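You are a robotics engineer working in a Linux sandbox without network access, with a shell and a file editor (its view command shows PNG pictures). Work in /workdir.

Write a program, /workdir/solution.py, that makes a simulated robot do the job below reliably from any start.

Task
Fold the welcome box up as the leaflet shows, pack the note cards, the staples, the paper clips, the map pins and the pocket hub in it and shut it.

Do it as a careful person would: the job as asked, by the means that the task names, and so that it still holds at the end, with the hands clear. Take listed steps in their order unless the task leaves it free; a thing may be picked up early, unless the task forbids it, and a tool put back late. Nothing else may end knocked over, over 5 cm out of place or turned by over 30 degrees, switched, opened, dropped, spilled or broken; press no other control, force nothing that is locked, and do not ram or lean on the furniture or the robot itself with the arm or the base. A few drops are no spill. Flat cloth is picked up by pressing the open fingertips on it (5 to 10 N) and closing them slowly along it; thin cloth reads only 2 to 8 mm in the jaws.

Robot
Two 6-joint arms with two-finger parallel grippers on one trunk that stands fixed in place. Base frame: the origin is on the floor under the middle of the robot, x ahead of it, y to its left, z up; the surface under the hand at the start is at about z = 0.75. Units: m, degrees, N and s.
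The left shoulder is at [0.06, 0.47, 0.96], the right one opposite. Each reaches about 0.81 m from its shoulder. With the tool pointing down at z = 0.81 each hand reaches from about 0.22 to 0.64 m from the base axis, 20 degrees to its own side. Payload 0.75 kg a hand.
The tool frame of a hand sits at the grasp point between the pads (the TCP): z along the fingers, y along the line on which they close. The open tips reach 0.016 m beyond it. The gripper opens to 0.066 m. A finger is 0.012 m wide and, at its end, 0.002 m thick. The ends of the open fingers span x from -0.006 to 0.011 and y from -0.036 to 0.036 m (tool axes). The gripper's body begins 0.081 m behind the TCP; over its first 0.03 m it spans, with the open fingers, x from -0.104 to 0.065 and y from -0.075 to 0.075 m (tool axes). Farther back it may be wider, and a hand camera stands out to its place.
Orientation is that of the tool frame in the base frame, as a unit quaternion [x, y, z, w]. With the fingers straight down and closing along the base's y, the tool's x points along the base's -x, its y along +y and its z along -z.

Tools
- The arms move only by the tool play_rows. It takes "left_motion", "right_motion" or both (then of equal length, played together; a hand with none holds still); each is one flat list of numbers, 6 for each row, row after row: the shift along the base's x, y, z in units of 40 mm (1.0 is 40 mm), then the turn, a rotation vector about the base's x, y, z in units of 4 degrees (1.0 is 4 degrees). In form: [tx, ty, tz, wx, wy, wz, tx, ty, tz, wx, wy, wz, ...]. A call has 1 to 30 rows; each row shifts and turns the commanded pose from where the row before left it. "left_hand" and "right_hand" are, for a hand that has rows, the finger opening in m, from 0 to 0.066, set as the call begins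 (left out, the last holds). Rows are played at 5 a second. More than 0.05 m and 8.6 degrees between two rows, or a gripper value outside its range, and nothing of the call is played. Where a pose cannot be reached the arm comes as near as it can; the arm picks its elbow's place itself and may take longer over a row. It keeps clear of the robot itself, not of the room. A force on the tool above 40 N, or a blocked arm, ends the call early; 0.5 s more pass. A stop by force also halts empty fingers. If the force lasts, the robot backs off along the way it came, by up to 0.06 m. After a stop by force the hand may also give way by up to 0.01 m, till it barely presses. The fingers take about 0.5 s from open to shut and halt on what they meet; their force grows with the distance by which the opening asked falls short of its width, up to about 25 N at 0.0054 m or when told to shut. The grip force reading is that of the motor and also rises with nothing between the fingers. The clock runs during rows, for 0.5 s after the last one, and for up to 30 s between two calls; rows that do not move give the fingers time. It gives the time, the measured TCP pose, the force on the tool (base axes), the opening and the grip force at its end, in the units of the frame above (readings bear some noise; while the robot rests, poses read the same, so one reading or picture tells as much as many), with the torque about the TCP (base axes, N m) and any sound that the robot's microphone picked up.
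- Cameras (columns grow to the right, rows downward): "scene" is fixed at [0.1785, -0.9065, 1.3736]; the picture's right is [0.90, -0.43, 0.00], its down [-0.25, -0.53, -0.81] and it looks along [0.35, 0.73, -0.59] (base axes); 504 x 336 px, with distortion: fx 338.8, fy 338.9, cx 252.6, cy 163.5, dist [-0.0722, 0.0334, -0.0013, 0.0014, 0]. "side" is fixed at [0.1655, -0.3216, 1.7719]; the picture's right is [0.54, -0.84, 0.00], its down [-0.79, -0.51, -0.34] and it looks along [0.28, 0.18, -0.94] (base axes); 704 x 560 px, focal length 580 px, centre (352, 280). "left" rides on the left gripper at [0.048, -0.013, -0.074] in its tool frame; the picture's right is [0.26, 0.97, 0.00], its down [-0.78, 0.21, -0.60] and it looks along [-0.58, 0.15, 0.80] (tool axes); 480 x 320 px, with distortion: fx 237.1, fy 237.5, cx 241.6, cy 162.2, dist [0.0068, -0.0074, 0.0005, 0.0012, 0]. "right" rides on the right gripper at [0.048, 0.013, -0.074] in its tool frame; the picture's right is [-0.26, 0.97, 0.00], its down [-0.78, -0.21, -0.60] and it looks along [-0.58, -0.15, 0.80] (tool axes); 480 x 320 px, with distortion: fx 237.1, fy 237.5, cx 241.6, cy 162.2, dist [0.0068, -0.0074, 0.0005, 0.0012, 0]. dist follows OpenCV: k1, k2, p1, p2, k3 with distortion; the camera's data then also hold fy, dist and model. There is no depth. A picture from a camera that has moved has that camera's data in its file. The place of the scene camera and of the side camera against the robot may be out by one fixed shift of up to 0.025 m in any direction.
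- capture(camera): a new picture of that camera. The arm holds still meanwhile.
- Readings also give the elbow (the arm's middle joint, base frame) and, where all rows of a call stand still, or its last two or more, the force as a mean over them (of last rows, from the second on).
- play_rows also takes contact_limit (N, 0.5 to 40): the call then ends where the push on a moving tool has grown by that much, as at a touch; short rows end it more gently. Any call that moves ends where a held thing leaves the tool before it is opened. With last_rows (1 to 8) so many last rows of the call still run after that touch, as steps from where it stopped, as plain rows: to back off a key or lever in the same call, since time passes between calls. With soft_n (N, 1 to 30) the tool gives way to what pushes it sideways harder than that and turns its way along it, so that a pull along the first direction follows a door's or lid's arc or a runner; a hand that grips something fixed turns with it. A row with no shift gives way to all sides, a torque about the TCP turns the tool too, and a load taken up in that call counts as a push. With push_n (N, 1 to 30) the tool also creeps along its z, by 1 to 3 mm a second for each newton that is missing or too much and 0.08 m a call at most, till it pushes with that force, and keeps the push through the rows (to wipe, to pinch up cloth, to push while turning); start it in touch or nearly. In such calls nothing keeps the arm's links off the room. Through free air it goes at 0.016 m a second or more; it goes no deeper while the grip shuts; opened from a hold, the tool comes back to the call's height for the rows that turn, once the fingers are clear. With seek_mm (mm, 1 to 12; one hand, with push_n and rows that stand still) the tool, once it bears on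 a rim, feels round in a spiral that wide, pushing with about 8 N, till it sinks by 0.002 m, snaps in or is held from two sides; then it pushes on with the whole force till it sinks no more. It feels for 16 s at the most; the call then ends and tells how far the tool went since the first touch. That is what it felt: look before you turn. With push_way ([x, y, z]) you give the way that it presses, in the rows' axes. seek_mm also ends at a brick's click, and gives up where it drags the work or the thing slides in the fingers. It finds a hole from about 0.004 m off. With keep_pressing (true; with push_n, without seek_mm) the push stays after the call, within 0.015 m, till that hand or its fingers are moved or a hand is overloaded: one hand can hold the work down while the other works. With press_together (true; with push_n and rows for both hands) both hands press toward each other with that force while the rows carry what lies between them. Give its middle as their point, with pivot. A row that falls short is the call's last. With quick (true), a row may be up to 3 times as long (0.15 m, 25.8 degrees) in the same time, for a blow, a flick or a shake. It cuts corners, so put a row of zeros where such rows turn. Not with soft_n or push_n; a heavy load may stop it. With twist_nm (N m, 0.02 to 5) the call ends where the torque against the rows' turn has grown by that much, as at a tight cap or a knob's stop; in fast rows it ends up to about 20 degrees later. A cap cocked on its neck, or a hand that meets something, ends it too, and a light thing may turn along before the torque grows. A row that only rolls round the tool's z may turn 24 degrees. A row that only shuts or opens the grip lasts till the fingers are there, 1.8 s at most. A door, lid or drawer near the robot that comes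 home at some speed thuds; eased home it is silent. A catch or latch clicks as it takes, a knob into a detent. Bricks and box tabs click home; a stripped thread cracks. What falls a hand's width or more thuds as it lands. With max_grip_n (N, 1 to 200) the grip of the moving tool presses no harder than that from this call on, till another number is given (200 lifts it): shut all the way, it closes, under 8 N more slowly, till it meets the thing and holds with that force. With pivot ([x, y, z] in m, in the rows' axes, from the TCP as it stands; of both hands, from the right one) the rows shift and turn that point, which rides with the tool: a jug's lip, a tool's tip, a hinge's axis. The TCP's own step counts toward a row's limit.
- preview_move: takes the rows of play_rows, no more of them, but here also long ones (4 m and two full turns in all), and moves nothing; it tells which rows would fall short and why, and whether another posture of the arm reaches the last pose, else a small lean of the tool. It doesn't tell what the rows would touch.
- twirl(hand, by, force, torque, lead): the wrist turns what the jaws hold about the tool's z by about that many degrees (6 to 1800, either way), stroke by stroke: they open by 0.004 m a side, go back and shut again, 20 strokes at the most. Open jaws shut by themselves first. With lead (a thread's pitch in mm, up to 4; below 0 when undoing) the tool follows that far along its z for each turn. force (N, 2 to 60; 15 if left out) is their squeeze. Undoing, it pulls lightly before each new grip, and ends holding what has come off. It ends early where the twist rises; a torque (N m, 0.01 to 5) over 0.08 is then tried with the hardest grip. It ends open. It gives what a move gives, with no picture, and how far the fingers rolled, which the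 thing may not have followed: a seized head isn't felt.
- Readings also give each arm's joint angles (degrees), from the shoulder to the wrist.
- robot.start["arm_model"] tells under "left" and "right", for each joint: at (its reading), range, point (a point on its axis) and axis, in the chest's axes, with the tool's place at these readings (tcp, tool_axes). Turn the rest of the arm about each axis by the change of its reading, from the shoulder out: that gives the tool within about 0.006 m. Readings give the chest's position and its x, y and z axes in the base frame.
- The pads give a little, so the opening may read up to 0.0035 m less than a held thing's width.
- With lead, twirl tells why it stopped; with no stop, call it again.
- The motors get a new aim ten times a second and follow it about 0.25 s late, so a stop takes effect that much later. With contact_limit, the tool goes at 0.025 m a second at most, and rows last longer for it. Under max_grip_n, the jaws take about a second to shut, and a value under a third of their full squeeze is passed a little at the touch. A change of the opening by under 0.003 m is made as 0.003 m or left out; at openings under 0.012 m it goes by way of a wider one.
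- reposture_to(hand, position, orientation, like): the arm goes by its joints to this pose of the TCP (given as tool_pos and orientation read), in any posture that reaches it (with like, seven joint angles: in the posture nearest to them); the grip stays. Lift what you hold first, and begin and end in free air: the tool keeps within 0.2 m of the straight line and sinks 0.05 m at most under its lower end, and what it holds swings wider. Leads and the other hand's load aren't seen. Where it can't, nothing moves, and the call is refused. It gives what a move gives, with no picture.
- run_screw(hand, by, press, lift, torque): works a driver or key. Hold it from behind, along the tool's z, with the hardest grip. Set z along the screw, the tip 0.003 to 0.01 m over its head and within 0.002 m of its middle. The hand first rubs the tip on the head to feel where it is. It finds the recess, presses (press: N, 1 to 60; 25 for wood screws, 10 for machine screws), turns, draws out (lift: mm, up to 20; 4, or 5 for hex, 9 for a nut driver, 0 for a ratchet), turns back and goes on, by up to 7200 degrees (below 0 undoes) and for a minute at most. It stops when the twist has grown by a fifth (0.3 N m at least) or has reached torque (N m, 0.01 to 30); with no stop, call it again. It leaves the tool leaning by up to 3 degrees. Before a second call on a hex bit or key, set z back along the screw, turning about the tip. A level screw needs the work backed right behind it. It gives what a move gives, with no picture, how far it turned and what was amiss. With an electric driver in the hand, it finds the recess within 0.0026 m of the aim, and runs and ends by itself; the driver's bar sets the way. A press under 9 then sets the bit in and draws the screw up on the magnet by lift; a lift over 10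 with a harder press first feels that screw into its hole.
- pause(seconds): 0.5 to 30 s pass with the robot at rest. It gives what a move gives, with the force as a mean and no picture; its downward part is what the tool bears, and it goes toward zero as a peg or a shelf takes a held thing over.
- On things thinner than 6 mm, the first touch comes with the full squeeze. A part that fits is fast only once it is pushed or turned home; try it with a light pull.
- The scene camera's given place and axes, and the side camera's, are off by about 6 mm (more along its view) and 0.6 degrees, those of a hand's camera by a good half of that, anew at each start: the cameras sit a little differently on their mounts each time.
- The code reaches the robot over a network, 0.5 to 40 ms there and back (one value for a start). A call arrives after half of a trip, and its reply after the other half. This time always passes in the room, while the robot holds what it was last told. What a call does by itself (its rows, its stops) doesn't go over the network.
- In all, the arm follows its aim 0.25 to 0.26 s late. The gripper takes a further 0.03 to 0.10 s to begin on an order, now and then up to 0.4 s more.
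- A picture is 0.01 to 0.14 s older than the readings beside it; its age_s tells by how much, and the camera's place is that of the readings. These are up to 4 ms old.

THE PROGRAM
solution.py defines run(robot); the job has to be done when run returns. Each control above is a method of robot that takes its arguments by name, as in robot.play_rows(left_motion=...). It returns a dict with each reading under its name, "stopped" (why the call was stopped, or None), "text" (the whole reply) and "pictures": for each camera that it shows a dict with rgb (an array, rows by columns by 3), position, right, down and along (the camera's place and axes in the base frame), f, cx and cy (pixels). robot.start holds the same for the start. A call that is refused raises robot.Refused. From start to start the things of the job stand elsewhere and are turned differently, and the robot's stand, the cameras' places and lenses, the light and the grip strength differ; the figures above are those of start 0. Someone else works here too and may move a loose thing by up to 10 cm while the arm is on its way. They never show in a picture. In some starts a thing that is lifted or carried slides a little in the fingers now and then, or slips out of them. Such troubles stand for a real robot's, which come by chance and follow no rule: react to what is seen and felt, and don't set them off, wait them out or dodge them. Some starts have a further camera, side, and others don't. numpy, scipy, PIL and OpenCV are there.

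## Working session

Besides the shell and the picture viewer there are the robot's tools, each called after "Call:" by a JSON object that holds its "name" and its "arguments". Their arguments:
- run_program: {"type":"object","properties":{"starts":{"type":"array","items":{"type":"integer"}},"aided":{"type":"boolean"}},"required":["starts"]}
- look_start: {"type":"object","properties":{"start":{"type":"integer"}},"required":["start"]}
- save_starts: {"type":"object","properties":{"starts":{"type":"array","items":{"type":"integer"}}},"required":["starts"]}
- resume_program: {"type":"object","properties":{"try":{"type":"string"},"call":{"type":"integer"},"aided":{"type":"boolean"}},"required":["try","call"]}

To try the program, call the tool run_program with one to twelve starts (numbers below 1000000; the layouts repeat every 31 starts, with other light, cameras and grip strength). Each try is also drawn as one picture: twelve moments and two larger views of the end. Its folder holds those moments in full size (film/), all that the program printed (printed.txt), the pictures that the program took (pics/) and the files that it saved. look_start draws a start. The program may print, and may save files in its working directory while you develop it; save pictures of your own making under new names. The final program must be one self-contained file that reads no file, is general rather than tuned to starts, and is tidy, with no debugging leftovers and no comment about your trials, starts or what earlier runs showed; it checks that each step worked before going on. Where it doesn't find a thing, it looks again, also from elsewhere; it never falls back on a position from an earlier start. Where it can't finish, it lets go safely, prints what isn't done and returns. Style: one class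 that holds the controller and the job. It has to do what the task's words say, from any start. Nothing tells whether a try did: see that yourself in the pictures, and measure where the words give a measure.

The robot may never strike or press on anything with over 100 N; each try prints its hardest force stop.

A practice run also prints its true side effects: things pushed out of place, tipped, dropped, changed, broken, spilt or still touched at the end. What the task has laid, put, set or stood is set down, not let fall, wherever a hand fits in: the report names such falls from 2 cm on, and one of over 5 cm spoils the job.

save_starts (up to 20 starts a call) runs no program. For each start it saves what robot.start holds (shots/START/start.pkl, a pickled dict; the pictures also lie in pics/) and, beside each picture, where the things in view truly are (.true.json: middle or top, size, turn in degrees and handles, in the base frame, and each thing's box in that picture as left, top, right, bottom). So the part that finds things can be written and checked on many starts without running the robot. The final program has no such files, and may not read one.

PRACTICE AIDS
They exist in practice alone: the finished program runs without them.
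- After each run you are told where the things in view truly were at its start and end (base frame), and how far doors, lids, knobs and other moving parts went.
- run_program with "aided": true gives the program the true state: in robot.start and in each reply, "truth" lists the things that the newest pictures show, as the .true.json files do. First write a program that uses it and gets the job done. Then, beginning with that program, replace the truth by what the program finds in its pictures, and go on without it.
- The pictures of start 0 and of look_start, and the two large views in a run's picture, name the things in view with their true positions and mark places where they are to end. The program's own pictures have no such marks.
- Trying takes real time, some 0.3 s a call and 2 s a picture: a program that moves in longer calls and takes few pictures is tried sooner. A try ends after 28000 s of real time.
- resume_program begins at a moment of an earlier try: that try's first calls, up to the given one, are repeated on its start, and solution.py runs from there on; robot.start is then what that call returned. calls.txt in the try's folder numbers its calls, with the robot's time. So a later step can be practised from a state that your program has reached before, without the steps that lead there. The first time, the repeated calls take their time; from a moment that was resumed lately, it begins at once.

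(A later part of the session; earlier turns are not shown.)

Call:
{"name": "run_program", "arguments": {"starts": [403,405,407,409,411,414,417,420,422,425,428,431]}}

```text
start 403: the program ran to its end; ended at 2061 s after 1007 calls; force stops 0; side effects: none; picture: runs/141_start403/film.png
truly, at the start (base frame, m): welcome box middle [0.347, -0.19, 0.751], turned 152.0 degrees; note cards middle [0.362, 0.132, 0.763], turned 91.0 degrees; welcome box inside top [0.346, -0.191, 0.753], turned 152.0 degrees; staples middle [0.447, 0.101, 0.762], turned 176.0 degrees; paper clips middle [0.447, 0.167, 0.764], turned -179.0 degrees; map pins middle [0.544, 0.094, 0.764], turned 174.0 degrees; pocket hub middle [0.544, 0.162, 0.762], turned -180.0 degrees; welcome box right side middle [0.236, -0.131, 0.751], turned to 0.0 degrees (shut 90.0, open 0.0); welcome box front wall middle [0.396, -0.096, 0.751], turned to -0.0 degrees (shut 90.0, open 0.0); welcome box back wall middle [0.297, -0.283, 0.751], turned to -0.0 degrees (shut 90.0, open 0.0); welcome box wall top middle [0.409, -0.072, 0.751], turned to -0.0 degrees (shut 90.0, open 0.0); welcome box right front ear middle [0.286, -0.036, 0.751], turned to -0.0 degrees (shut 90.0, open 0.0); welcome box right back ear middle [0.187, -0.224, 0.751], turned to 0.0 degrees (shut 90.0, open 0.0); welcome box inner wall middle [0.422, -0.048, 0.751], turned to -0.0 degrees (shut 90.0, open 0.0); welcome box left side middle [0.458, -0.249, 0.751], turned to 0.0 degrees (shut 90.0, open 0.0); welcome box left front ear middle [0.508, -0.154, 0.751], turned to -0.0 degrees (shut 90.0, open 0.0)
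truly, at the end (base frame, m): welcome box middle [0.313, -0.057, 0.751], turned 179.0 degrees; note cards middle [0.31, -0.067, 0.762], turned 90.0 degrees; welcome box inside top [0.313, -0.059, 0.753], turned 179.0 degrees; staples middle [0.257, -0.031, 0.761], turned 89.0 degrees; paper clips middle [0.373, -0.032, 0.763], turned -89.0 degrees; map pins middle [0.258, -0.097, 0.763], turned 89.0 degrees; pocket hub middle [0.366, -0.095, 0.761], turned 89.0 degrees; welcome box back wall middle [0.312, -0.14, 0.776], turned to 87.6 degrees (shut 90.0, open 0.0); welcome box left back ear middle [0.386, -0.137, 0.775], turned to 89.5 degrees (shut 90.0, open 0.0); welcome box right back ear middle [0.238, -0.135, 0.775], turned to 89.5 degrees (shut 90.0, open 0.0); goods tray middle [0.46, 0.128, 0.754], turned 88.0 degrees; welcome box lid middle [0.313, -0.064, 0.796], turned to 94.9 degrees (shut 90.0, open 0.0); box leaflet middle [0.717, -0.397, 0.883], turned -94.0 degrees; welcome box left lid wing middle [0.408, -0.064, 0.778], turned to 95.7 degrees (shut 90.0, open 0.0); welcome box left side middle [0.414, -0.059, 0.776], turned to 91.6 degrees (shut 90.0, open 0.0); welcome box right lid wing middle [0.218, -0.061, 0.778], turned to 96.9 degrees (shut 90.0, open 0.0)
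truly, parts that move: welcome box right side turns from 90 (shut) to 0 (open) degrees: 0 at the start, 0 to 147.3 on the way, 91.4 at the end; welcome box front wall turns from 90 (shut) to 0 (open) degrees: -0 at the start, -3.3 to 90.6 on the way, 89.4 at the end; welcome box back wall turns from 90 (shut) to 0 (open) degrees: -0 at the start, -1.2 to 90.6 on the way, 87.6 at the end; welcome box wall top turns from 90 (shut) to 0 (open) degrees: -0 at the start, -0.1 to 98 on the way, 93.4 at the end; welcome box right front ear turns from 90 (shut) to 0 (open) degrees: -0 at the start, -30 to 147.2 on the way, 89.6 at the end; welcome box right back ear turns from 90 (shut) to 0 (open) degrees: 0 at the start, -29.9 to 153.3 on the way, 89.5 at the end; welcome box inner wall turns from 90 (shut) to 0 (open) degrees: -0 at the start, -0.9 to 109.3 on the way, 85.7 at the end; welcome box left side turns from 90 (shut) to 0 (open) degrees: 0 at the start, 0 to 152.2 on the way, 91.6 at the end

start 405: the program ran to its end; ended at 2089 s after 981 calls; force stops 0; side effects: none; picture: runs/141_start405/film.png
truly, at the start (base frame, m): welcome box middle [0.461, -0.253, 0.751], turned 168.0 degrees; note cards middle [0.412, 0.079, 0.763], turned 119.0 degrees; welcome box inside top [0.461, -0.254, 0.753], turned 168.0 degrees; staples middle [0.502, 0.091, 0.762], turned -156.0 degrees; paper clips middle [0.472, 0.15, 0.764], turned -151.0 degrees; map pins middle [0.591, 0.129, 0.764], turned -158.0 degrees; pocket hub middle [0.56, 0.19, 0.762], turned -152.0 degrees; welcome box right front ear middle [0.361, -0.121, 0.751], turned to -0.0 degrees (shut 90.0, open 0.0); welcome box right side middle [0.338, -0.226, 0.751], turned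 to 0.0 degrees (shut 90.0, open 0.0); welcome box front wall middle [0.484, -0.149, 0.751], turned to -0.0 degrees (shut 90.0, open 0.0); welcome box wall top middle [0.489, -0.122, 0.751], turned to -0.0 degrees (shut 90.0, open 0.0); welcome box right back ear middle [0.316, -0.328, 0.751], turned to 0.0 degrees (shut 90.0, open 0.0); welcome box inner wall middle [0.495, -0.096, 0.751], turned to -0.0 degrees (shut 90.0, open 0.0); welcome box back wall middle [0.438, -0.356, 0.751], turned to -0.0 degrees (shut 90.0, open 0.0); goods tray middle [0.501, 0.121, 0.754], turned 116.0 degrees; welcome box right lid wing middle [0.303, -0.432, 0.751], turned to 0.0 degrees (shut 90.0, open 0.0)
truly, at the end (base frame, m): welcome box middle [0.43, -0.157, 0.751], turned -17.0 degrees; note cards middle [0.434, -0.149, 0.762], turned -108.0 degrees; welcome box inside top [0.431, -0.155, 0.753], turned -17.0 degrees; staples middle [0.474, -0.201, 0.761], turned -110.0 degrees; paper clips middle [0.374, -0.169, 0.763], turned 73.0 degrees; map pins middle [0.494, -0.133, 0.763], turned -109.0 degrees; pocket hub middle [0.389, -0.104, 0.761], turned -108.0 degrees; welcome box wall top middle [0.408, -0.232, 0.8], turned to 89.4 degrees (shut 90.0, open 0.0); welcome box front wall middle [0.407, -0.235, 0.776], turned to 89.4 degrees (shut 90.0, open 0.0); welcome box inner wall middle [0.409, -0.228, 0.776], turned to 89.8 degrees (shut 90.0, open 0.0); welcome box lid flap middle [0.41, -0.224, 0.777], turned to 86.1 degrees (shut 90.0, open 0.0); welcome box left front ear middle [0.339, -0.211, 0.775], turned to 89.6 degrees (shut 90.0, open 0.0); welcome box right front ear middle [0.476, -0.253, 0.775], turned to 89.6 degrees (shut 90.0, open 0.0); welcome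 box lid middle [0.432, -0.15, 0.798], turned to 93.6 degrees (shut 90.0, open 0.0); welcome box left lid wing middle [0.341, -0.125, 0.78], turned to 95.9 degrees (shut 90.0, open 0.0); welcome box left side middle [0.334, -0.128, 0.776], turned to 91.6 degrees (shut 90.0, open 0.0)
truly, parts that move: welcome box right front ear turns from 90 (shut) to 0 (open) degrees: -0 at the start, -68.3 to 147.6 on the way, 89.6 at the end; welcome box right side turns from 90 (shut) to 0 (open) degrees: 0 at the start, 0 to 157.4 on the way, 91.6 at the end; welcome box front wall turns from 90 (shut) to 0 (open) degrees: -0 at the start, -2 to 90.7 on the way, 89.4 at the end; welcome box wall top turns from 90 (shut) to 0 (open) degrees: -0 at the start, -0.1 to 99 on the way, 89.4 at the end; welcome box right back ear turns from 90 (shut) to 0 (open) degrees: 0 at the start, -68.3 to 153.6 on the way, 89.8 at the end; welcome box inner wall turns from 90 (shut) to 0 (open) degrees: -0 at the start, -0 to 110.3 on the way, 89.8 at the end; welcome box back wall turns from 90 (shut) to 0 (open) degrees: -0 at the start, -1.1 to 90.6 on the way, 87.5 at the end; welcome box right lid wing turns from 90 (shut) to 0 (open) degrees: 0 at the start, 0 to 160.2 on the way, 94.1 at the end

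start 407: the program ran to its end; ended at 1975 s after 969 calls; force stops 0; side effects: none; picture: runs/141_start407/film.png
truly, at the start (base frame, m): welcome box middle [0.356, -0.099, 0.751], turned 137.0 degrees; note cards middle [0.5, 0.336, 0.763], turned 58.0 degrees; welcome box inside top [0.355, -0.1, 0.753], turned 137.0 degrees; staples middle [0.554, 0.264, 0.762], turned 143.0 degrees; paper clips middle [0.59, 0.32, 0.764], turned 148.0 degrees; map pins middle [0.632, 0.206, 0.764], turned 141.0 degrees; pocket hub middle [0.669, 0.263, 0.762], turned 147.0 degrees; welcome box front wall middle [0.429, -0.022, 0.751], turned to -0.0 degrees (shut 90.0, open 0.0); welcome box right side middle [0.265, -0.012, 0.751], turned to 0.0 degrees (shut 90.0, open 0.0); welcome box right front ear middle [0.339, 0.066, 0.751], turned to -0.0 degrees (shut 90.0, open 0.0); welcome box wall top middle [0.448, -0.002, 0.751], turned to -0.0 degrees (shut 90.0, open 0.0); welcome box inner wall middle [0.466, 0.018, 0.751], turned to -0.0 degrees (shut 90.0, open 0.0); welcome box back wall middle [0.284, -0.176, 0.751], turned to -0.0 degrees (shut 90.0, open 0.0); welcome box right back ear middle [0.193, -0.089, 0.751], turned to 0.0 degrees (shut 90.0, open 0.0); welcome box left side middle [0.448, -0.185, 0.751], turned to 0.0 degrees (shut 90.0, open 0.0); welcome box left front ear middle [0.521, -0.107, 0.751], turned to -0.0 degrees (shut 90.0, open 0.0)
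truly, at the end (base frame, m): welcome box middle [0.422, 0.015, 0.751], turned -172.0 degrees; note cards middle [0.42, 0.005, 0.762], turned 98.0 degrees; welcome box inside top [0.422, 0.013, 0.753], turned -172.0 degrees; staples middle [0.363, 0.027, 0.761], turned 98.0 degrees; paper clips middle [0.472, 0.044, 0.763], turned 102.0 degrees; map pins middle [0.374, -0.033, 0.763], turned 99.0 degrees; pocket hub middle [0.481, -0.014, 0.761], turned 97.0 degrees; goods tray middle [0.583, 0.28, 0.754], turned 56.0 degrees; welcome box wall top middle [0.41, 0.092, 0.8], turned to 90.5 degrees (shut 90.0, open 0.0); welcome box front wall middle [0.41, 0.096, 0.776], turned to 89.4 degrees (shut 90.0, open 0.0); welcome box right front ear middle [0.339, 0.082, 0.775], turned to 89.6 degrees (shut 90.0, open 0.0); welcome box inner wall middle [0.411, 0.089, 0.776], turned to 88.6 degrees (shut 90.0, open 0.0); welcome box lid flap middle [0.411, 0.084, 0.773], turned to 84.8 degrees (shut 90.0, open 0.0); welcome box left front ear middle [0.481, 0.103, 0.775], turned to 89.6 degrees (shut 90.0, open 0.0); welcome box back wall middle [0.434, -0.067, 0.776], turned to 87.6 degrees (shut 90.0, open 0.0)
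truly, parts that move: welcome box front wall turns from 90 (shut) to 0 (open) degrees: -0 at the start, -3.1 to 91.1 on the way, 89.4 at the end; welcome box right side turns from 90 (shut) to 0 (open) degrees: 0 at the start, 0 to 154.9 on the way, 91.6 at the end; welcome box right front ear turns from 90 (shut) to 0 (open) degrees: -0 at the start, -62.3 to 147.5 on the way, 89.6 at the end; welcome box wall top turns from 90 (shut) to 0 (open) degrees: -0 at the start, -0 to 98.3 on the way, 90.5 at the end; welcome box inner wall turns from 90 (shut) to 0 (open) degrees: -0 at the start, -0 to 109.6 on the way, 88.6 at the end; welcome box back wall turns from 90 (shut) to 0 (open) degrees: -0 at the start, -2.4 to 90.6 on the way, 87.6 at the end; welcome box right back ear turns from 90 (shut) to 0 (open) degrees: 0 at the start, -62.2 to 152.9 on the way, 89.5 at the end; welcome box left side turns from 90 (shut) to 0 (open) degrees: 0 at the start, 0 to 153.1 on the way, 91.5 at the end

start 409: the program ran to its end; ended at 2000 s after 993 calls; force stops 0; side effects: none; picture: runs/141_start409/film.png
truly, at the start (base frame, m): welcome box middle [0.338, -0.095, 0.751], turned -176.0 degrees; note cards middle [0.398, 0.166, 0.763], turned 179.0 degrees; welcome box inside top [0.338, -0.097, 0.753], turned -176.0 degrees; staples middle [0.432, 0.25, 0.762], turned -96.0 degrees; paper clips middle [0.366, 0.252, 0.764], turned -91.0 degrees; map pins middle [0.444, 0.346, 0.764], turned -98.0 degrees; pocket hub middle [0.376, 0.349, 0.762], turned -92.0 degrees; welcome box front wall middle [0.331, 0.01, 0.751], turned to -0.0 degrees (shut 90.0, open 0.0); welcome box wall top middle [0.329, 0.037, 0.751], turned to -0.0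 degrees (shut 90.0, open 0.0); welcome box inner wall middle [0.327, 0.064, 0.751], turned to -0.0 degrees (shut 90.0, open 0.0); welcome box left side middle [0.464, -0.087, 0.751], turned to 0.0 degrees (shut 90.0, open 0.0); welcome box left front ear middle [0.456, 0.02, 0.751], turned to -0.0 degrees (shut 90.0, open 0.0); welcome box right side middle [0.213, -0.104, 0.751], turned to 0.0 degrees (shut 90.0, open 0.0); goods tray middle [0.405, 0.264, 0.754], turned 176.0 degrees; welcome box back wall middle [0.346, -0.201, 0.751], turned to -0.0 degrees (shut 90.0, open 0.0); welcome box right front ear middle [0.206, 0.003, 0.751], turned to -0.0 degrees (shut 90.0, open 0.0)
truly, at the end (base frame, m): welcome box middle [0.398, 0.002, 0.751], turned -179.0 degrees; note cards middle [0.395, -0.006, 0.762], turned -90.0 degrees; welcome box inside top [0.398, 0.0, 0.753], turned -179.0 degrees; staples middle [0.341, 0.026, 0.761], turned -91.0 degrees; paper clips middle [0.456, 0.028, 0.763], turned -87.0 degrees; map pins middle [0.344, -0.041, 0.763], turned -89.0 degrees; pocket hub middle [0.454, -0.038, 0.761], turned -88.0 degrees; goods tray middle [0.405, 0.264, 0.754], turned 176.0 degrees; welcome box right back ear middle [0.326, -0.078, 0.775], turned to 89.5 degrees (shut 90.0, open 0.0); welcome box wall top middle [0.397, 0.08, 0.799], turned to 93.6 degrees (shut 90.0, open 0.0); welcome box back wall middle [0.4, -0.081, 0.776], turned to 87.6 degrees (shut 90.0, open 0.0); welcome box right front ear middle [0.326, 0.079, 0.775], turned to 89.6 degrees (shut 90.0, open 0.0); welcome box front wall middle [0.397, 0.084, 0.776], turned to 89.4 degrees (shut 90.0, open 0.0); welcome box inner wall middle [0.397, 0.076, 0.776], turned to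 85.5 degrees (shut 90.0, open 0.0); welcome box lid flap middle [0.397, 0.072, 0.773], turned to 84.8 degrees (shut 90.0, open 0.0); welcome box left back ear middle [0.474, -0.076, 0.775], turned to 89.4 degrees (shut 90.0, open 0.0)
truly, parts that move: welcome box front wall turns from 90 (shut) to 0 (open) degrees: -0 at the start, -1.8 to 90.7 on the way, 89.4 at the end; welcome box wall top turns from 90 (shut) to 0 (open) degrees: -0 at the start, -0.1 to 98.5 on the way, 93.6 at the end; welcome box inner wall turns from 90 (shut) to 0 (open) degrees: -0 at the start, -1 to 109.9 on the way, 85.5 at the end; welcome box left side turns from 90 (shut) to 0 (open) degrees: 0 at the start, 0 to 151.9 on the way, 90.2 at the end; welcome box left front ear turns from 90 (shut) to 0 (open) degrees: -0 at the start, -49.5 to 146.7 on the way, 89.6 at the end; welcome box right side turns from 90 (shut) to 0 (open) degrees: 0 at the start, 0 to 151.1 on the way, 91.5 at the end; welcome box back wall turns from 90 (shut) to 0 (open) degrees: -0 at the start, -0.9 to 90.6 on the way, 87.6 at the end; welcome box right front ear turns from 90 (shut) to 0 (open) degrees: -0 at the start, -47.2 to 147.4 on the way, 89.6 at the end

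start 411: the program ran to its end; ended at 2051 s after 943 calls; force stops 0; side effects: none; picture: runs/141_start411/film.png
truly, at the start (base frame, m): welcome box middle [0.523, -0.32, 0.751], turned 163.0 degrees; note cards middle [0.388, 0.188, 0.763], turned -4.0 degrees; welcome box inside top [0.522, -0.321, 0.753], turned 163.0 degrees; staples middle [0.35, 0.106, 0.762], turned 81.0 degrees; paper clips middle [0.416, 0.1, 0.764], turned 86.0 degrees; map pins middle [0.334, 0.01, 0.764], turned 79.0 degrees; pocket hub middle [0.402, 0.004, 0.762], turned 85.0 degrees; goods tray middle [0.376, 0.091, 0.754], turned -7.0 degrees; welcome box right side middle [0.403, -0.282, 0.751], turned to 0.0 degrees (shut 90.0, open 0.0); welcome box right front ear middle [0.435, -0.18, 0.751], turned to -0.0 degrees (shut 90.0, open 0.0); welcome box right back ear middle [0.371, -0.383, 0.751], turned to 0.0 degrees (shut 90.0, open 0.0); welcome box front wall middle [0.554, -0.219, 0.751], turned to -0.0 degrees (shut 90.0, open 0.0); welcome box back wall middle [0.491, -0.421, 0.751], turned to -0.0 degrees (shut 90.0, open 0.0); welcome box wall top middle [0.562, -0.193, 0.751], turned to -0.0 degrees (shut 90.0, open 0.0); welcome box right lid wing middle [0.35, -0.485, 0.751], turned to 0.0 degrees (shut 90.0, open 0.0); welcome box inner wall middle [0.57, -0.167, 0.751], turned to -0.0 degrees (shut 90.0, open 0.0)
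truly, at the end (base frame, m): welcome box middle [0.308, -0.164, 0.751], turned 179.0 degrees; note cards middle [0.381, 0.206, 0.763], turned -15.0 degrees; welcome box inside top [0.308, -0.166, 0.753], turned 179.0 degrees; staples middle [0.257, -0.144, 0.761], turned 88.0 degrees; paper clips middle [0.364, -0.137, 0.763], turned 90.0 degrees; map pins middle [0.253, -0.207, 0.763], turned 89.0 degrees; pocket hub middle [0.361, 0.022, 0.762], turned 74.0 degrees; welcome box lid flap middle [0.305, -0.404, 0.892], turned to 59.6 degrees (shut 90.0, open 0.0); welcome box lid middle [0.306, -0.345, 0.827], turned to -0.3 degrees (shut 90.0, open 0.0); welcome box left lid wing middle [0.401, -0.338, 0.843], turned to 95.2 degrees (shut 90.0, open 0.0); welcome box right lid wing middle [0.21, -0.335, 0.843], turned to 95.5 degrees (shut 90.0, open 0.0); welcome box back wall middle [0.307, -0.265, 0.766], turned to 37.4 degrees (shut 90.0, open 0.0); welcome box left back ear middle [0.381, -0.244, 0.775], turned to 89.4 degrees (shut 90.0, open 0.0); welcome box right back ear middle [0.232, -0.241, 0.776], turned to 90.2 degrees (shut 90.0, open 0.0); welcome box left side middle [0.409, -0.166, 0.776], turned to 91.6 degrees (shut 90.0, open 0.0); welcome box right side middle [0.206, -0.163, 0.776], turned to 89.3 degrees (shut 90.0, open 0.0)
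truly, parts that move: welcome box right side turns from 90 (shut) to 0 (open) degrees: 0 at the start, 0 to 155.9 on the way, 89.3 at the end; welcome box right front ear turns from 90 (shut) to 0 (open) degrees: -0 at the start, -64.2 to 146.9 on the way, 89.6 at the end; welcome box right back ear turns from 90 (shut) to 0 (open) degrees: 0 at the start, -64.1 to 153.4 on the way, 90.2 at the end; welcome box front wall turns from 90 (shut) to 0 (open) degrees: -0 at the start, -3.1 to 90.9 on the way, 89.4 at the end; welcome box back wall turns from 90 (shut) to 0 (open) degrees: -0 at the start, -1.1 to 85.8 on the way, 37.4 at the end; welcome box wall top turns from 90 (shut) to 0 (open) degrees: -0 at the start, -0 to 98.2 on the way, 90.7 at the end; welcome box right lid wing turns from 90 (shut) to 0 (open) degrees: 0 at the start, 0 to 163.1 on the way, 95.5 at the end; welcome box inner wall turns from 90 (shut) to 0 (open) degrees: -0 at the start, -0.7 to 110.2 on the way, 88.4 at the end
Not done: packing the note cards, packing the pocket hub, shutting the lid; the note cards moved.

start 414: the program ran to its end; ended at 2012 s after 999 calls; force stops 0; side effects: none; picture: runs/141_start414/film.png
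truly, at the start (base frame, m): welcome box middle [0.484, -0.318, 0.751], turned 31.0 degrees; note cards middle [0.48, 0.163, 0.763], turned 78.0 degrees; welcome box inside top [0.483, -0.317, 0.753], turned 31.0 degrees; staples middle [0.556, 0.113, 0.762], turned 163.0 degrees; paper clips middle [0.571, 0.178, 0.764], turned 168.0 degrees; map pins middle [0.648, 0.084, 0.764], turned 161.0 degrees; pocket hub middle [0.664, 0.15, 0.762], turned 167.0 degrees; welcome box lid middle [0.379, -0.14, 0.751], turned to -0.0 degrees (shut 90.0, open 0.0); welcome box back wall middle [0.43, -0.227, 0.751], turned to -0.0 degrees (shut 90.0, open 0.0); welcome box left lid wing middle [0.278, -0.196, 0.751], turned to 0.0 degrees (shut 90.0, open 0.0); welcome box left back ear middle [0.323, -0.291, 0.751], turned to 0.0 degrees (shut 90.0, open 0.0); welcome box lid flap middle [0.331, -0.058, 0.751], turned to 0.0 degrees (shut 90.0, open 0.0); welcome box right lid wing middle [0.477, -0.079, 0.751], turned to 0.0 degrees (shut 90.0, open 0.0); welcome box right back ear middle [0.539, -0.164, 0.751], turned to 0.0 degrees (shut 90.0, open 0.0); welcome box left side middle [0.376, -0.382, 0.751], turned to 0.0 degrees (shut 90.0, open 0.0); welcome box right side middle [0.592, -0.254, 0.751], turned to 0.0 degrees (shut 90.0, open 0.0)
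truly, at the end (base frame, m): welcome box middle [0.382, 0.012, 0.751], turned 165.0 degrees; note cards middle [0.377, 0.003, 0.762], turned 75.0 degrees; welcome box inside top [0.381, 0.01, 0.753], turned 165.0 degrees; staples middle [0.334, 0.048, 0.761], turned 75.0 degrees; paper clips middle [0.441, 0.02, 0.763], turned 75.0 degrees; map pins middle [0.318, -0.02, 0.763], turned 74.0 degrees; pocket hub middle [0.424, -0.042, 0.761], turned 75.0 degrees; welcome box right front ear middle [0.333, 0.106, 0.775], turned to 89.6 degrees (shut 90.0, open 0.0); welcome box wall top middle [0.402, 0.088, 0.8], turned to 90.0 degrees (shut 90.0, open 0.0); welcome box front wall middle [0.403, 0.091, 0.776], turned to 89.4 degrees (shut 90.0, open 0.0); welcome box inner wall middle [0.401, 0.084, 0.776], turned to 89.1 degrees (shut 90.0, open 0.0); welcome box left back ear middle [0.433, -0.083, 0.775], turned to 89.5 degrees (shut 90.0, open 0.0); welcome box back wall middle [0.36, -0.068, 0.776], turned to 87.6 degrees (shut 90.0, open 0.0); welcome box lid flap middle [0.4, 0.08, 0.774], turned to 85.0 degrees (shut 90.0, open 0.0); welcome box right back ear middle [0.29, -0.045, 0.775], turned to 89.5 degrees (shut 90.0, open 0.0); welcome box left front ear middle [0.471, 0.069, 0.775], turned to 89.6 degrees (shut 90.0, open 0.0)
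truly, parts that move: welcome box lid turns from 90 (shut) to 0 (open) degrees: -0 at the start, -1.4 to 94.7 on the way, 94.7 at the end; welcome box back wall turns from 90 (shut) to 0 (open) degrees: -0 at the start, -1 to 90.6 on the way, 87.6 at the end; welcome box left lid wing turns from 90 (shut) to 0 (open) degrees: 0 at the start, 0 to 163.5 on the way, 96.4 at the end; welcome box left back ear turns from 90 (shut) to 0 (open) degrees: 0 at the start, -73.1 to 153.3 on the way, 89.5 at the end; welcome box lid flap turns from 90 (shut) to 0 (open) degrees: 0 at the start, 0 to 121.1 on the way, 85 at the end; welcome box right lid wing turns from 90 (shut) to 0 (open) degrees: 0 at the start, 0 to 163.4 on the way, 96.3 at the end; welcome box right back ear turns from 90 (shut) to 0 (open) degrees: 0 at the start, -67.7 to 154.2 on the way, 89.5 at the end; welcome box left side turns from 90 (shut) to 0 (open) degrees: 0 at the start, 0 to 158.8 on the way, 90.9 at the end

start 417: the program ran to its end; ended at 2027 s after 995 calls; force stops 0; side effects: none; picture: runs/141_start417/film.png
truly, at the start (base frame, m): welcome box middle [0.388, -0.194, 0.751], turned 155.0 degrees; note cards middle [0.56, 0.324, 0.763], turned 20.0 degrees; welcome box inside top [0.388, -0.196, 0.753], turned 155.0 degrees; staples middle [0.558, 0.233, 0.762], turned 105.0 degrees; paper clips middle [0.621, 0.254, 0.764], turned 110.0 degrees; map pins middle [0.583, 0.139, 0.764], turned 103.0 degrees; pocket hub middle [0.647, 0.161, 0.762], turned 109.0 degrees; welcome box right side middle [0.274, -0.142, 0.751], turned to 0.0 degrees (shut 90.0, open 0.0); welcome box right front ear middle [0.319, -0.044, 0.751], turned to -0.0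 degrees (shut 90.0, open 0.0); welcome box front wall middle [0.433, -0.098, 0.751], turned to -0.0 degrees (shut 90.0, open 0.0); welcome box right back ear middle [0.23, -0.237, 0.751], turned to 0.0 degrees (shut 90.0, open 0.0); welcome box wall top middle [0.444, -0.073, 0.751], turned to -0.0 degrees (shut 90.0, open 0.0); welcome box inner wall middle [0.455, -0.049, 0.751], turned to -0.0 degrees (shut 90.0, open 0.0); goods tray middle [0.589, 0.23, 0.754], turned 17.0 degrees; welcome box back wall middle [0.344, -0.29, 0.751], turned to -0.0 degrees (shut 90.0, open 0.0); welcome box right lid wing middle [0.196, -0.336, 0.751], turned to 0.0 degrees (shut 90.0, open 0.0)
truly, at the end (base frame, m): welcome box middle [0.431, -0.004, 0.751], turned -176.0 degrees; note cards middle [0.426, -0.014, 0.762], turned -88.0 degrees; staples middle [0.375, 0.021, 0.761], turned 94.0 degrees; paper clips middle [0.485, 0.025, 0.763], turned 98.0 degrees; map pins middle [0.376, -0.051, 0.763], turned 97.0 degrees; pocket hub middle [0.489, -0.037, 0.761], turned 94.0 degrees; welcome box right back ear middle [0.363, -0.087, 0.775], turned to 89.5 degrees (shut 90.0, open 0.0); goods tray middle [0.589, 0.23, 0.754], turned 17.0 degrees; welcome box wall top middle [0.426, 0.074, 0.799], turned to 93.5 degrees (shut 90.0, open 0.0); welcome box back wall middle [0.437, -0.087, 0.776], turned to 87.5 degrees (shut 90.0, open 0.0); box leaflet middle [0.702, -0.294, 0.883], turned -90.0 degrees; welcome box right front ear middle [0.354, 0.069, 0.775], turned to 89.6 degrees (shut 90.0, open 0.0); welcome box front wall middle [0.426, 0.077, 0.776], turned to 89.4 degrees (shut 90.0, open 0.0); welcome box inner wall middle [0.426, 0.07, 0.776], turned to 85.7 degrees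 (shut 90.0, open 0.0); welcome box lid flap middle [0.426, 0.066, 0.776], turned to 85.7 degrees (shut 90.0, open 0.0); welcome box left front ear middle [0.497, 0.079, 0.775], turned to 89.6 degrees (shut 90.0, open 0.0)
truly, parts that move: welcome box right side turns from 90 (shut) to 0 (open) degrees: 0 at the start, 0 to 146.8 on the way, 91.6 at the end; welcome box right front ear turns from 90 (shut) to 0 (open) degrees: -0 at the start, -25.1 to 146.5 on the way, 89.6 at the end; welcome box front wall turns from 90 (shut) to 0 (open) degrees: -0 at the start, -3.3 to 90.6 on the way, 89.4 at the end; welcome box right back ear turns from 90 (shut) to 0 (open) degrees: 0 at the start, -25.5 to 152.2 on the way, 89.5 at the end; welcome box wall top turns from 90 (shut) to 0 (open) degrees: -0 at the start, -0.2 to 98.4 on the way, 93.5 at the end; welcome box inner wall turns from 90 (shut) to 0 (open) degrees: -0 at the start, -0.9 to 109.6 on the way, 85.7 at the end; welcome box back wall turns from 90 (shut) to 0 (open) degrees: -0 at the start, -0.3 to 90.6 on the way, 87.5 at the end; welcome box right lid wing turns from 90 (shut) to 0 (open) degrees: 0 at the start, 0 to 164.6 on the way, 96.1 at the end

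start 420: the program ran to its end; ended at 2058 s after 1011 calls; force stops 0; side effects: none; picture: runs/141_start420/film.png
truly, at the start (base frame, m): welcome box middle [0.42, -0.274, 0.751], turned -8.0 degrees; note cards middle [0.579, 0.179, 0.763], turned -97.0 degrees; welcome box inside top [0.42, -0.272, 0.753], turned -8.0 degrees; staples middle [0.499, 0.221, 0.762], turned -12.0 degrees; paper clips middle [0.49, 0.156, 0.764], turned -7.0 degrees; map pins middle [0.404, 0.241, 0.764], turned -14.0 degrees; pocket hub middle [0.395, 0.174, 0.762], turned -8.0 degrees; welcome box left lid wing middle [0.334, -0.051, 0.751], turned to 0.0 degrees (shut 90.0, open 0.0); welcome box left back ear middle [0.31, -0.152, 0.751], turned to 0.0 degrees (shut 90.0, open 0.0); welcome box lid middle [0.448, -0.07, 0.751], turned to 0.0 degrees (shut 90.0, open 0.0); welcome box back wall middle [0.434, -0.169, 0.751], turned to -0.0 degrees (shut 90.0, open 0.0); welcome box left side middle [0.295, -0.256, 0.751], turned to 0.0 degrees (shut 90.0, open 0.0); welcome box lid flap middle [0.462, 0.025, 0.751], turned to 0.0 degrees (shut 90.0, open 0.0); welcome box right lid wing middle [0.563, -0.083, 0.751], turned to 0.0 degrees (shut 90.0, open 0.0); welcome box right back ear middle [0.558, -0.187, 0.751], turned to 0.0 degrees (shut 90.0, open 0.0); goods tray middle [0.483, 0.196, 0.754], turned -100.0 degrees
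truly, at the end (base frame, m): welcome box middle [0.406, 0.002, 0.751], turned -177.0 degrees; note cards middle [0.409, -0.005, 0.762], turned -87.0 degrees; welcome box inside top [0.406, 0.0, 0.753], turned -177.0 degrees; staples middle [0.351, 0.023, 0.761], turned -89.0 degrees; paper clips middle [0.458, 0.035, 0.763], turned -89.0 degrees; map pins middle [0.354, -0.044, 0.763], turned 92.0 degrees; pocket hub middle [0.467, -0.029, 0.761], turned 93.0 degrees; goods tray middle [0.485, 0.203, 0.754], turned -99.0 degrees; welcome box wall top middle [0.403, 0.08, 0.799], turned to 90.9 degrees (shut 90.0, open 0.0); welcome box right front ear middle [0.331, 0.077, 0.775], turned to 89.6 degrees (shut 90.0, open 0.0); welcome box front wall middle [0.403, 0.084, 0.776], turned to 89.4 degrees (shut 90.0, open 0.0); welcome box right back ear middle [0.336, -0.08, 0.775], turned to 89.5 degrees (shut 90.0, open 0.0); welcome box inner wall middle [0.403, 0.076, 0.776], turned to 88.3 degrees (shut 90.0, open 0.0); welcome box back wall middle [0.41, -0.081, 0.776], turned to 87.5 degrees (shut 90.0, open 0.0); welcome box lid flap middle [0.403, 0.072, 0.773], turned to 84.8 degrees (shut 90.0, open 0.0); welcome box left front ear middle [0.475, 0.083, 0.776], turned to 89.6 degrees (shut 90.0, open 0.0)
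truly, parts that move: welcome box left lid wing turns from 90 (shut) to 0 (open) degrees: 0 at the start, 0 to 162.8 on the way, 95.7 at the end; welcome box left back ear turns from 90 (shut) to 0 (open) degrees: 0 at the start, -47.8 to 155 on the way, 89.4 at the end; welcome box lid turns from 90 (shut) to 0 (open) degrees: 0 at the start, -1.4 to 94.9 on the way, 94.9 at the end; welcome box back wall turns from 90 (shut) to 0 (open) degrees: -0 at the start, -1.6 to 90.6 on the way, 87.5 at the end; welcome box left side turns from 90 (shut) to 0 (open) degrees: 0 at the start, 0 to 151.5 on the way, 89.9 at the end; welcome box lid flap turns from 90 (shut) to 0 (open) degrees: 0 at the start, 0 to 114.5 on the way, 84.8 at the end; welcome box right lid wing turns from 90 (shut) to 0 (open) degrees: 0 at the start, 0 to 162.4 on the way, 94.6 at the end; welcome box right back ear turns from 90 (shut) to 0 (open) degrees: 0 at the start, -64.3 to 152.8 on the way, 89.5 at the end

start 422: the program ran to its end; ended at 2154 s after 1047 calls; force stops 0; side effects: none; picture: runs/141_start422/film.png
truly, at the start (base frame, m): welcome box middle [0.393, -0.211, 0.751], turned -173.0 degrees; note cards middle [0.71, 0.206, 0.763], turned -55.0 degrees; welcome box inside top [0.393, -0.212, 0.753], turned -173.0 degrees; staples middle [0.622, 0.185, 0.762], turned 30.0 degrees; paper clips middle [0.658, 0.13, 0.764], turned 35.0 degrees; map pins middle [0.537, 0.138, 0.764], turned 28.0 degrees; pocket hub middle [0.574, 0.081, 0.762], turned 34.0 degrees; welcome box right front ear middle [0.256, -0.118, 0.751], turned to -0.0 degrees (shut 90.0, open 0.0); welcome box wall top middle [0.377, -0.078, 0.751], turned to -0.0 degrees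 (shut 90.0, open 0.0); welcome box front wall middle [0.381, -0.105, 0.751], turned to -0.0 degrees (shut 90.0, open 0.0); welcome box inner wall middle [0.374, -0.052, 0.751], turned to -0.0 degrees (shut 90.0, open 0.0); welcome box right side middle [0.268, -0.225, 0.751], turned to 0.0 degrees (shut 90.0, open 0.0); goods tray middle [0.626, 0.155, 0.754], turned -58.0 degrees; welcome box right back ear middle [0.28, -0.33, 0.751], turned to 0.0 degrees (shut 90.0, open 0.0); welcome box left front ear middle [0.505, -0.089, 0.751], turned to -0.0 degrees (shut 90.0, open 0.0); welcome box back wall middle [0.405, -0.316, 0.751], turned to -0.0 degrees (shut 90.0, open 0.0)
truly, at the end (base frame, m): welcome box middle [0.374, -0.013, 0.751], turned -179.0 degrees; note cards middle [0.375, -0.027, 0.762], turned -89.0 degrees; welcome box inside top [0.374, -0.015, 0.753], turned -179.0 degrees; staples middle [0.318, 0.008, 0.761], turned -90.0 degrees; paper clips middle [0.427, 0.011, 0.763], turned -91.0 degrees; map pins middle [0.32, -0.054, 0.763], turned -88.0 degrees; pocket hub middle [0.432, -0.049, 0.761], turned -88.0 degrees; box leaflet middle [0.685, -0.36, 0.883], turned -95.0 degrees; welcome box back wall middle [0.376, -0.096, 0.776], turned to 87.6 degrees (shut 90.0, open 0.0); welcome box wall top middle [0.373, 0.065, 0.799], turned to 91.1 degrees (shut 90.0, open 0.0); welcome box front wall middle [0.373, 0.069, 0.776], turned to 89.4 degrees (shut 90.0, open 0.0); welcome box left back ear middle [0.451, -0.09, 0.776], turned to 89.5 degrees (shut 90.0, open 0.0); welcome box right front ear middle [0.301, 0.064, 0.775], turned to 89.6 degrees (shut 90.0, open 0.0); welcome box inner wall middle [0.373, 0.062, 0.776], turned to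 88.1 degrees (shut 90.0, open 0.0); welcome box lid flap middle [0.373, 0.057, 0.773], turned to 84.8 degrees (shut 90.0, open 0.0); welcome box left front ear middle [0.445, 0.067, 0.776], turned to 89.6 degrees (shut 90.0, open 0.0)
truly, parts that move: welcome box right front ear turns from 90 (shut) to 0 (open) degrees: -0 at the start, -55 to 145.1 on the way, 89.6 at the end; welcome box wall top turns from 90 (shut) to 0 (open) degrees: -0 at the start, -0 to 98.3 on the way, 91.1 at the end; welcome box front wall turns from 90 (shut) to 0 (open) degrees: -0 at the start, -1.5 to 90.7 on the way, 89.4 at the end; welcome box inner wall turns from 90 (shut) to 0 (open) degrees: -0 at the start, -0.5 to 109.9 on the way, 88.1 at the end; welcome box right side turns from 90 (shut) to 0 (open) degrees: 0 at the start, 0 to 153 on the way, 91.6 at the end; welcome box right back ear turns from 90 (shut) to 0 (open) degrees: 0 at the start, -55 to 152.3 on the way, 89.5 at the end; welcome box left front ear turns from 90 (shut) to 0 (open) degrees: -0 at the start, -41.6 to 146 on the way, 89.6 at the end; welcome box back wall turns from 90 (shut) to 0 (open) degrees: -0 at the start, -3.6 to 90.6 on the way, 87.6 at the end

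start 425: the program ran to its end; ended at 2058 s after 981 calls; force stops 0; side effects: none; picture: runs/141_start425/film.png
truly, at the start (base frame, m): welcome box middle [0.484, -0.188, 0.751], turned 180.0 degrees; note cards middle [0.609, 0.23, 0.763], turned -52.0 degrees; welcome box inside top [0.484, -0.19, 0.753], turned 180.0 degrees; staples middle [0.522, 0.203, 0.762], turned 33.0 degrees; paper clips middle [0.562, 0.15, 0.764], turned 38.0 degrees; map pins middle [0.441, 0.15, 0.764], turned 31.0 degrees; pocket hub middle [0.482, 0.096, 0.762], turned 37.0 degrees; welcome box right front ear middle [0.359, -0.08, 0.751], turned to -0.0 degrees (shut 90.0, open 0.0); welcome box right side middle [0.359, -0.188, 0.751], turned to 0.0 degrees (shut 90.0, open 0.0); goods tray middle [0.529, 0.173, 0.754], turned -55.0 degrees; welcome box front wall middle [0.485, -0.083, 0.751], turned to -0.0 degrees (shut 90.0, open 0.0); welcome box wall top middle [0.485, -0.055, 0.751], turned to -0.0 degrees (shut 90.0, open 0.0); welcome box inner wall middle [0.485, -0.028, 0.751], turned to -0.0 degrees (shut 90.0, open 0.0); welcome box right back ear middle [0.358, -0.293, 0.751], turned to 0.0 degrees (shut 90.0, open 0.0); welcome box back wall middle [0.484, -0.294, 0.751], turned to -0.0 degrees (shut 90.0, open 0.0); welcome box left front ear middle [0.611, -0.082, 0.751], turned to -0.0 degrees (shut 90.0, open 0.0)
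truly, at the end (base frame, m): welcome box middle [0.386, -0.08, 0.751], turned 174.0 degrees; note cards middle [0.385, -0.092, 0.762], turned -97.0 degrees; staples middle [0.332, -0.049, 0.761], turned -97.0 degrees; paper clips middle [0.439, -0.056, 0.763], turned 83.0 degrees; map pins middle [0.33, -0.119, 0.763], turned 84.0 degrees; pocket hub middle [0.441, -0.122, 0.761], turned -96.0 degrees; welcome box back wall middle [0.376, -0.162, 0.776], turned to 87.4 degrees (shut 90.0, open 0.0); welcome box right back ear middle [0.304, -0.15, 0.775], turned to 89.5 degrees (shut 90.0, open 0.0); welcome box left back ear middle [0.45, -0.166, 0.775], turned to 89.5 degrees (shut 90.0, open 0.0); welcome box lid middle [0.385, -0.087, 0.799], turned to 92.8 degrees (shut 90.0, open 0.0); goods tray middle [0.53, 0.171, 0.754], turned -55.0 degrees; welcome box right lid wing middle [0.291, -0.074, 0.781], turned to 97.6 degrees (shut 90.0, open 0.0); welcome box right side middle [0.285, -0.069, 0.776], turned to 91.6 degrees (shut 90.0, open 0.0); welcome box left lid wing middle [0.479, -0.094, 0.781], turned to 97.9 degrees (shut 90.0, open 0.0); welcome box left side middle [0.486, -0.091, 0.776], turned to 91.6 degrees (shut 90.0, open 0.0)
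truly, parts that move: welcome box right front ear turns from 90 (shut) to 0 (open) degrees: -0 at the start, -42.2 to 148.2 on the way, 89.6 at the end; welcome box right side turns from 90 (shut) to 0 (open) degrees: 0 at the start, 0 to 150 on the way, 91.6 at the end; welcome box front wall turns from 90 (shut) to 0 (open) degrees: -0 at the start, -2.3 to 90.9 on the way, 89.4 at the end; welcome box wall top turns from 90 (shut) to 0 (open) degrees: -0 at the start, -0.1 to 98.5 on the way, 91 at the end; welcome box inner wall turns from 90 (shut) to 0 (open) degrees: -0 at the start, -1.1 to 109.5 on the way, 88.1 at the end; welcome box right back ear turns from 90 (shut) to 0 (open) degrees: 0 at the start, -42.1 to 153.6 on the way, 89.5 at the end; welcome box back wall turns from 90 (shut) to 0 (open) degrees: -0 at the start, -1.1 to 90.6 on the way, 87.4 at the end; welcome box left front ear turns from 90 (shut) to 0 (open) degrees: -0 at the start, -58.4 to 147.3 on the way, 89.6 at the end

start 428: the program ran to its end; ended at 1968 s after 946 calls; force stops 0; side effects: none; picture: runs/141_start428/film.png
truly, at the start (base frame, m): welcome box middle [0.4, -0.269, 0.751], turned -165.0 degrees; note cards middle [0.551, 0.028, 0.763], turned -113.0 degrees; welcome box inside top [0.401, -0.271, 0.753], turned -165.0 degrees; staples middle [0.487, 0.092, 0.762], turned -28.0 degrees; paper clips middle [0.459, 0.032, 0.764], turned -23.0 degrees; map pins middle [0.401, 0.138, 0.764], turned -30.0 degrees; pocket hub middle [0.373, 0.076, 0.762], turned -24.0 degrees; goods tray middle [0.463, 0.072, 0.754], turned -116.0 degrees; welcome box wall top middle [0.367, -0.14, 0.751], turned to -0.0 degrees (shut 90.0,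 open 0.0); welcome box front wall middle [0.374, -0.167, 0.751], turned to -0.0 degrees (shut 90.0, open 0.0); welcome box inner wall middle [0.36, -0.114, 0.751], turned to -0.0 degrees (shut 90.0, open 0.0); welcome box right front ear middle [0.252, -0.197, 0.751], turned to -0.0 degrees (shut 90.0, open 0.0); welcome box right side middle [0.279, -0.301, 0.751], turned to 0.0 degrees (shut 90.0, open 0.0); welcome box left front ear middle [0.495, -0.134, 0.751], turned to -0.0 degrees (shut 90.0, open 0.0); welcome box left side middle [0.522, -0.238, 0.751], turned to 0.0 degrees (shut 90.0, open 0.0); welcome box back wall middle [0.427, -0.372, 0.751], turned to -0.0 degrees (shut 90.0, open 0.0)
truly, at the end (base frame, m): welcome box middle [0.314, -0.098, 0.751], turned -179.0 degrees; note cards middle [0.314, -0.106, 0.762], turned -90.0 degrees; staples middle [0.256, -0.078, 0.761], turned -90.0 degrees; paper clips middle [0.371, -0.069, 0.763], turned -87.0 degrees; map pins middle [0.256, -0.135, 0.763], turned -88.0 degrees; pocket hub middle [0.373, -0.133, 0.761], turned -89.0 degrees; welcome box back wall middle [0.316, -0.18, 0.776], turned to 87.5 degrees (shut 90.0, open 0.0); welcome box left back ear middle [0.389, -0.174, 0.775], turned to 89.8 degrees (shut 90.0, open 0.0); welcome box right back ear middle [0.242, -0.178, 0.775], turned to 89.7 degrees (shut 90.0, open 0.0); welcome box lid middle [0.314, -0.105, 0.799], turned to 93.2 degrees (shut 90.0, open 0.0); welcome box left lid wing middle [0.409, -0.099, 0.78], turned to 96.2 degrees (shut 90.0, open 0.0); welcome box right lid wing middle [0.219, -0.104, 0.78], turned to 98.0 degrees (shut 90.0, open 0.0); welcome box left side middle [0.414, -0.095, 0.776], turned to 91.6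 degrees (shut 90.0, open 0.0); welcome box right side middle [0.213, -0.1, 0.776], turned to 91.5 degrees (shut 90.0, open 0.0); goods tray middle [0.464, 0.072, 0.754], turned -116.0 degrees; welcome box wall top middle [0.312, -0.019, 0.799], turned to 93.7 degrees (shut 90.0, open 0.0)
truly, parts that move: welcome box wall top turns from 90 (shut) to 0 (open) degrees: -0 at the start, -0.1 to 98.9 on the way, 93.7 at the end; welcome box front wall turns from 90 (shut) to 0 (open) degrees: -0 at the start, -3.4 to 90.9 on the way, 89.4 at the end; welcome box inner wall turns from 90 (shut) to 0 (open) degrees: -0 at the start, -0.6 to 108.9 on the way, 85.4 at the end; welcome box right front ear turns from 90 (shut) to 0 (open) degrees: -0 at the start, -69.1 to 147.4 on the way, 89.6 at the end; welcome box right side turns from 90 (shut) to 0 (open) degrees: 0 at the start, 0 to 157.5 on the way, 91.5 at the end; welcome box left front ear turns from 90 (shut) to 0 (open) degrees: -0 at the start, -58.6 to 148.1 on the way, 89.6 at the end; welcome box left side turns from 90 (shut) to 0 (open) degrees: 0 at the start, 0 to 154.5 on the way, 91.6 at the end; welcome box back wall turns from 90 (shut) to 0 (open) degrees: -0 at the start, -1.1 to 90.6 on the way, 87.5 at the end

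start 431: the program ran to its end; ended at 1894 s after 901 calls; force stops 0; side effects: none; picture: runs/141_start431/film.png
truly, at the start (base frame, m): welcome box middle [0.367, -0.155, 0.751], turned -177.0 degrees; note cards middle [0.34, 0.145, 0.763], turned 82.0 degrees; welcome box inside top [0.367, -0.157, 0.753], turned -177.0 degrees; staples middle [0.419, 0.102, 0.762], turned 167.0 degrees; paper clips middle [0.429, 0.167, 0.764], turned 172.0 degrees; map pins middle [0.514, 0.08, 0.764], turned 165.0 degrees; pocket hub middle [0.524, 0.148, 0.762], turned 171.0 degrees; welcome box back wall middle [0.372, -0.261, 0.751], turned to -0.0 degrees (shut 90.0, open 0.0); welcome box left side middle [0.492, -0.15, 0.751], turned to 0.0 degrees (shut 90.0, open 0.0); welcome box front wall middle [0.362, -0.05, 0.751], turned to -0.0 degrees (shut 90.0, open 0.0); welcome box right side middle [0.241, -0.161, 0.751], turned to 0.0 degrees (shut 90.0, open 0.0); welcome box left back ear middle [0.497, -0.255, 0.751], turned to 0.0 degrees (shut 90.0, open 0.0); welcome box wall top middle [0.361, -0.022, 0.751], turned to -0.0 degrees (shut 90.0, open 0.0); welcome box left front ear middle [0.487, -0.042, 0.751], turned to -0.0 degrees (shut 90.0, open 0.0); welcome box right back ear middle [0.246, -0.266, 0.751], turned to 0.0 degrees (shut 90.0, open 0.0); welcome box inner wall middle [0.359, 0.004, 0.751], turned to -0.0 degrees (shut 90.0, open 0.0)
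truly, at the end (base frame, m): welcome box middle [0.327, -0.064, 0.751], turned -174.0 degrees; note cards middle [0.329, -0.073, 0.762], turned 96.0 degrees; welcome box inside top [0.327, -0.066, 0.753], turned -174.0 degrees; staples middle [0.268, -0.047, 0.761], turned 95.0 degrees; paper clips middle [0.377, -0.03, 0.763], turned 95.0 degrees; map pins middle [0.279, -0.112, 0.763], turned 93.0 degrees; pocket hub middle [0.386, -0.092, 0.761], turned 96.0 degrees; welcome box back wall middle [0.335, -0.146, 0.776], turned to 87.5 degrees (shut 90.0, open 0.0); welcome box right back ear middle [0.261, -0.149, 0.775], turned to 90.6 degrees (shut 90.0, open 0.0); welcome box left back ear middle [0.408, -0.135, 0.775], turned to 90.3 degrees (shut 90.0, open 0.0); goods tray middle [0.436, 0.127, 0.754], turned 79.0 degrees; welcome box lid middle [0.328, -0.071, 0.799], turned to 93.0 degrees (shut 90.0, open 0.0); welcome box right lid wing middle [0.232, -0.078, 0.78], turned to 94.7 degrees (shut 90.0, open 0.0); welcome box right side middle [0.227, -0.074, 0.776], turned to 91.6 degrees (shut 90.0, open 0.0); welcome box left lid wing middle [0.422, -0.059, 0.78], turned to 96.9 degrees (shut 90.0, open 0.0); welcome box left side middle [0.427, -0.054, 0.776], turned to 91.6 degrees (shut 90.0, open 0.0)
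truly, parts that move: welcome box back wall turns from 90 (shut) to 0 (open) degrees: -0 at the start, -1.4 to 90.6 on the way, 87.5 at the end; welcome box left side turns from 90 (shut) to 0 (open) degrees: 0 at the start, 0 to 155.8 on the way, 91.6 at the end; welcome box front wall turns from 90 (shut) to 0 (open) degrees: -0 at the start, -2.9 to 90.9 on the way, 89.4 at the end; welcome box right side turns from 90 (shut) to 0 (open) degrees: 0 at the start, 0 to 156.6 on the way, 91.6 at the end; welcome box left back ear turns from 90 (shut) to 0 (open) degrees: 0 at the start, -62.7 to 154.2 on the way, 90.3 at the end; welcome box wall top turns from 90 (shut) to 0 (open) degrees: -0 at the start, -0.1 to 98.9 on the way, 90.7 at the end; welcome box left front ear turns from 90 (shut) to 0 (open) degrees: -0 at the start, -62.8 to 148.2 on the way, 89.6 at the end; welcome box right back ear turns from 90 (shut) to 0 (open) degrees: 0 at the start, -65.3 to 154.2 on the way, 90.6 at the end
```

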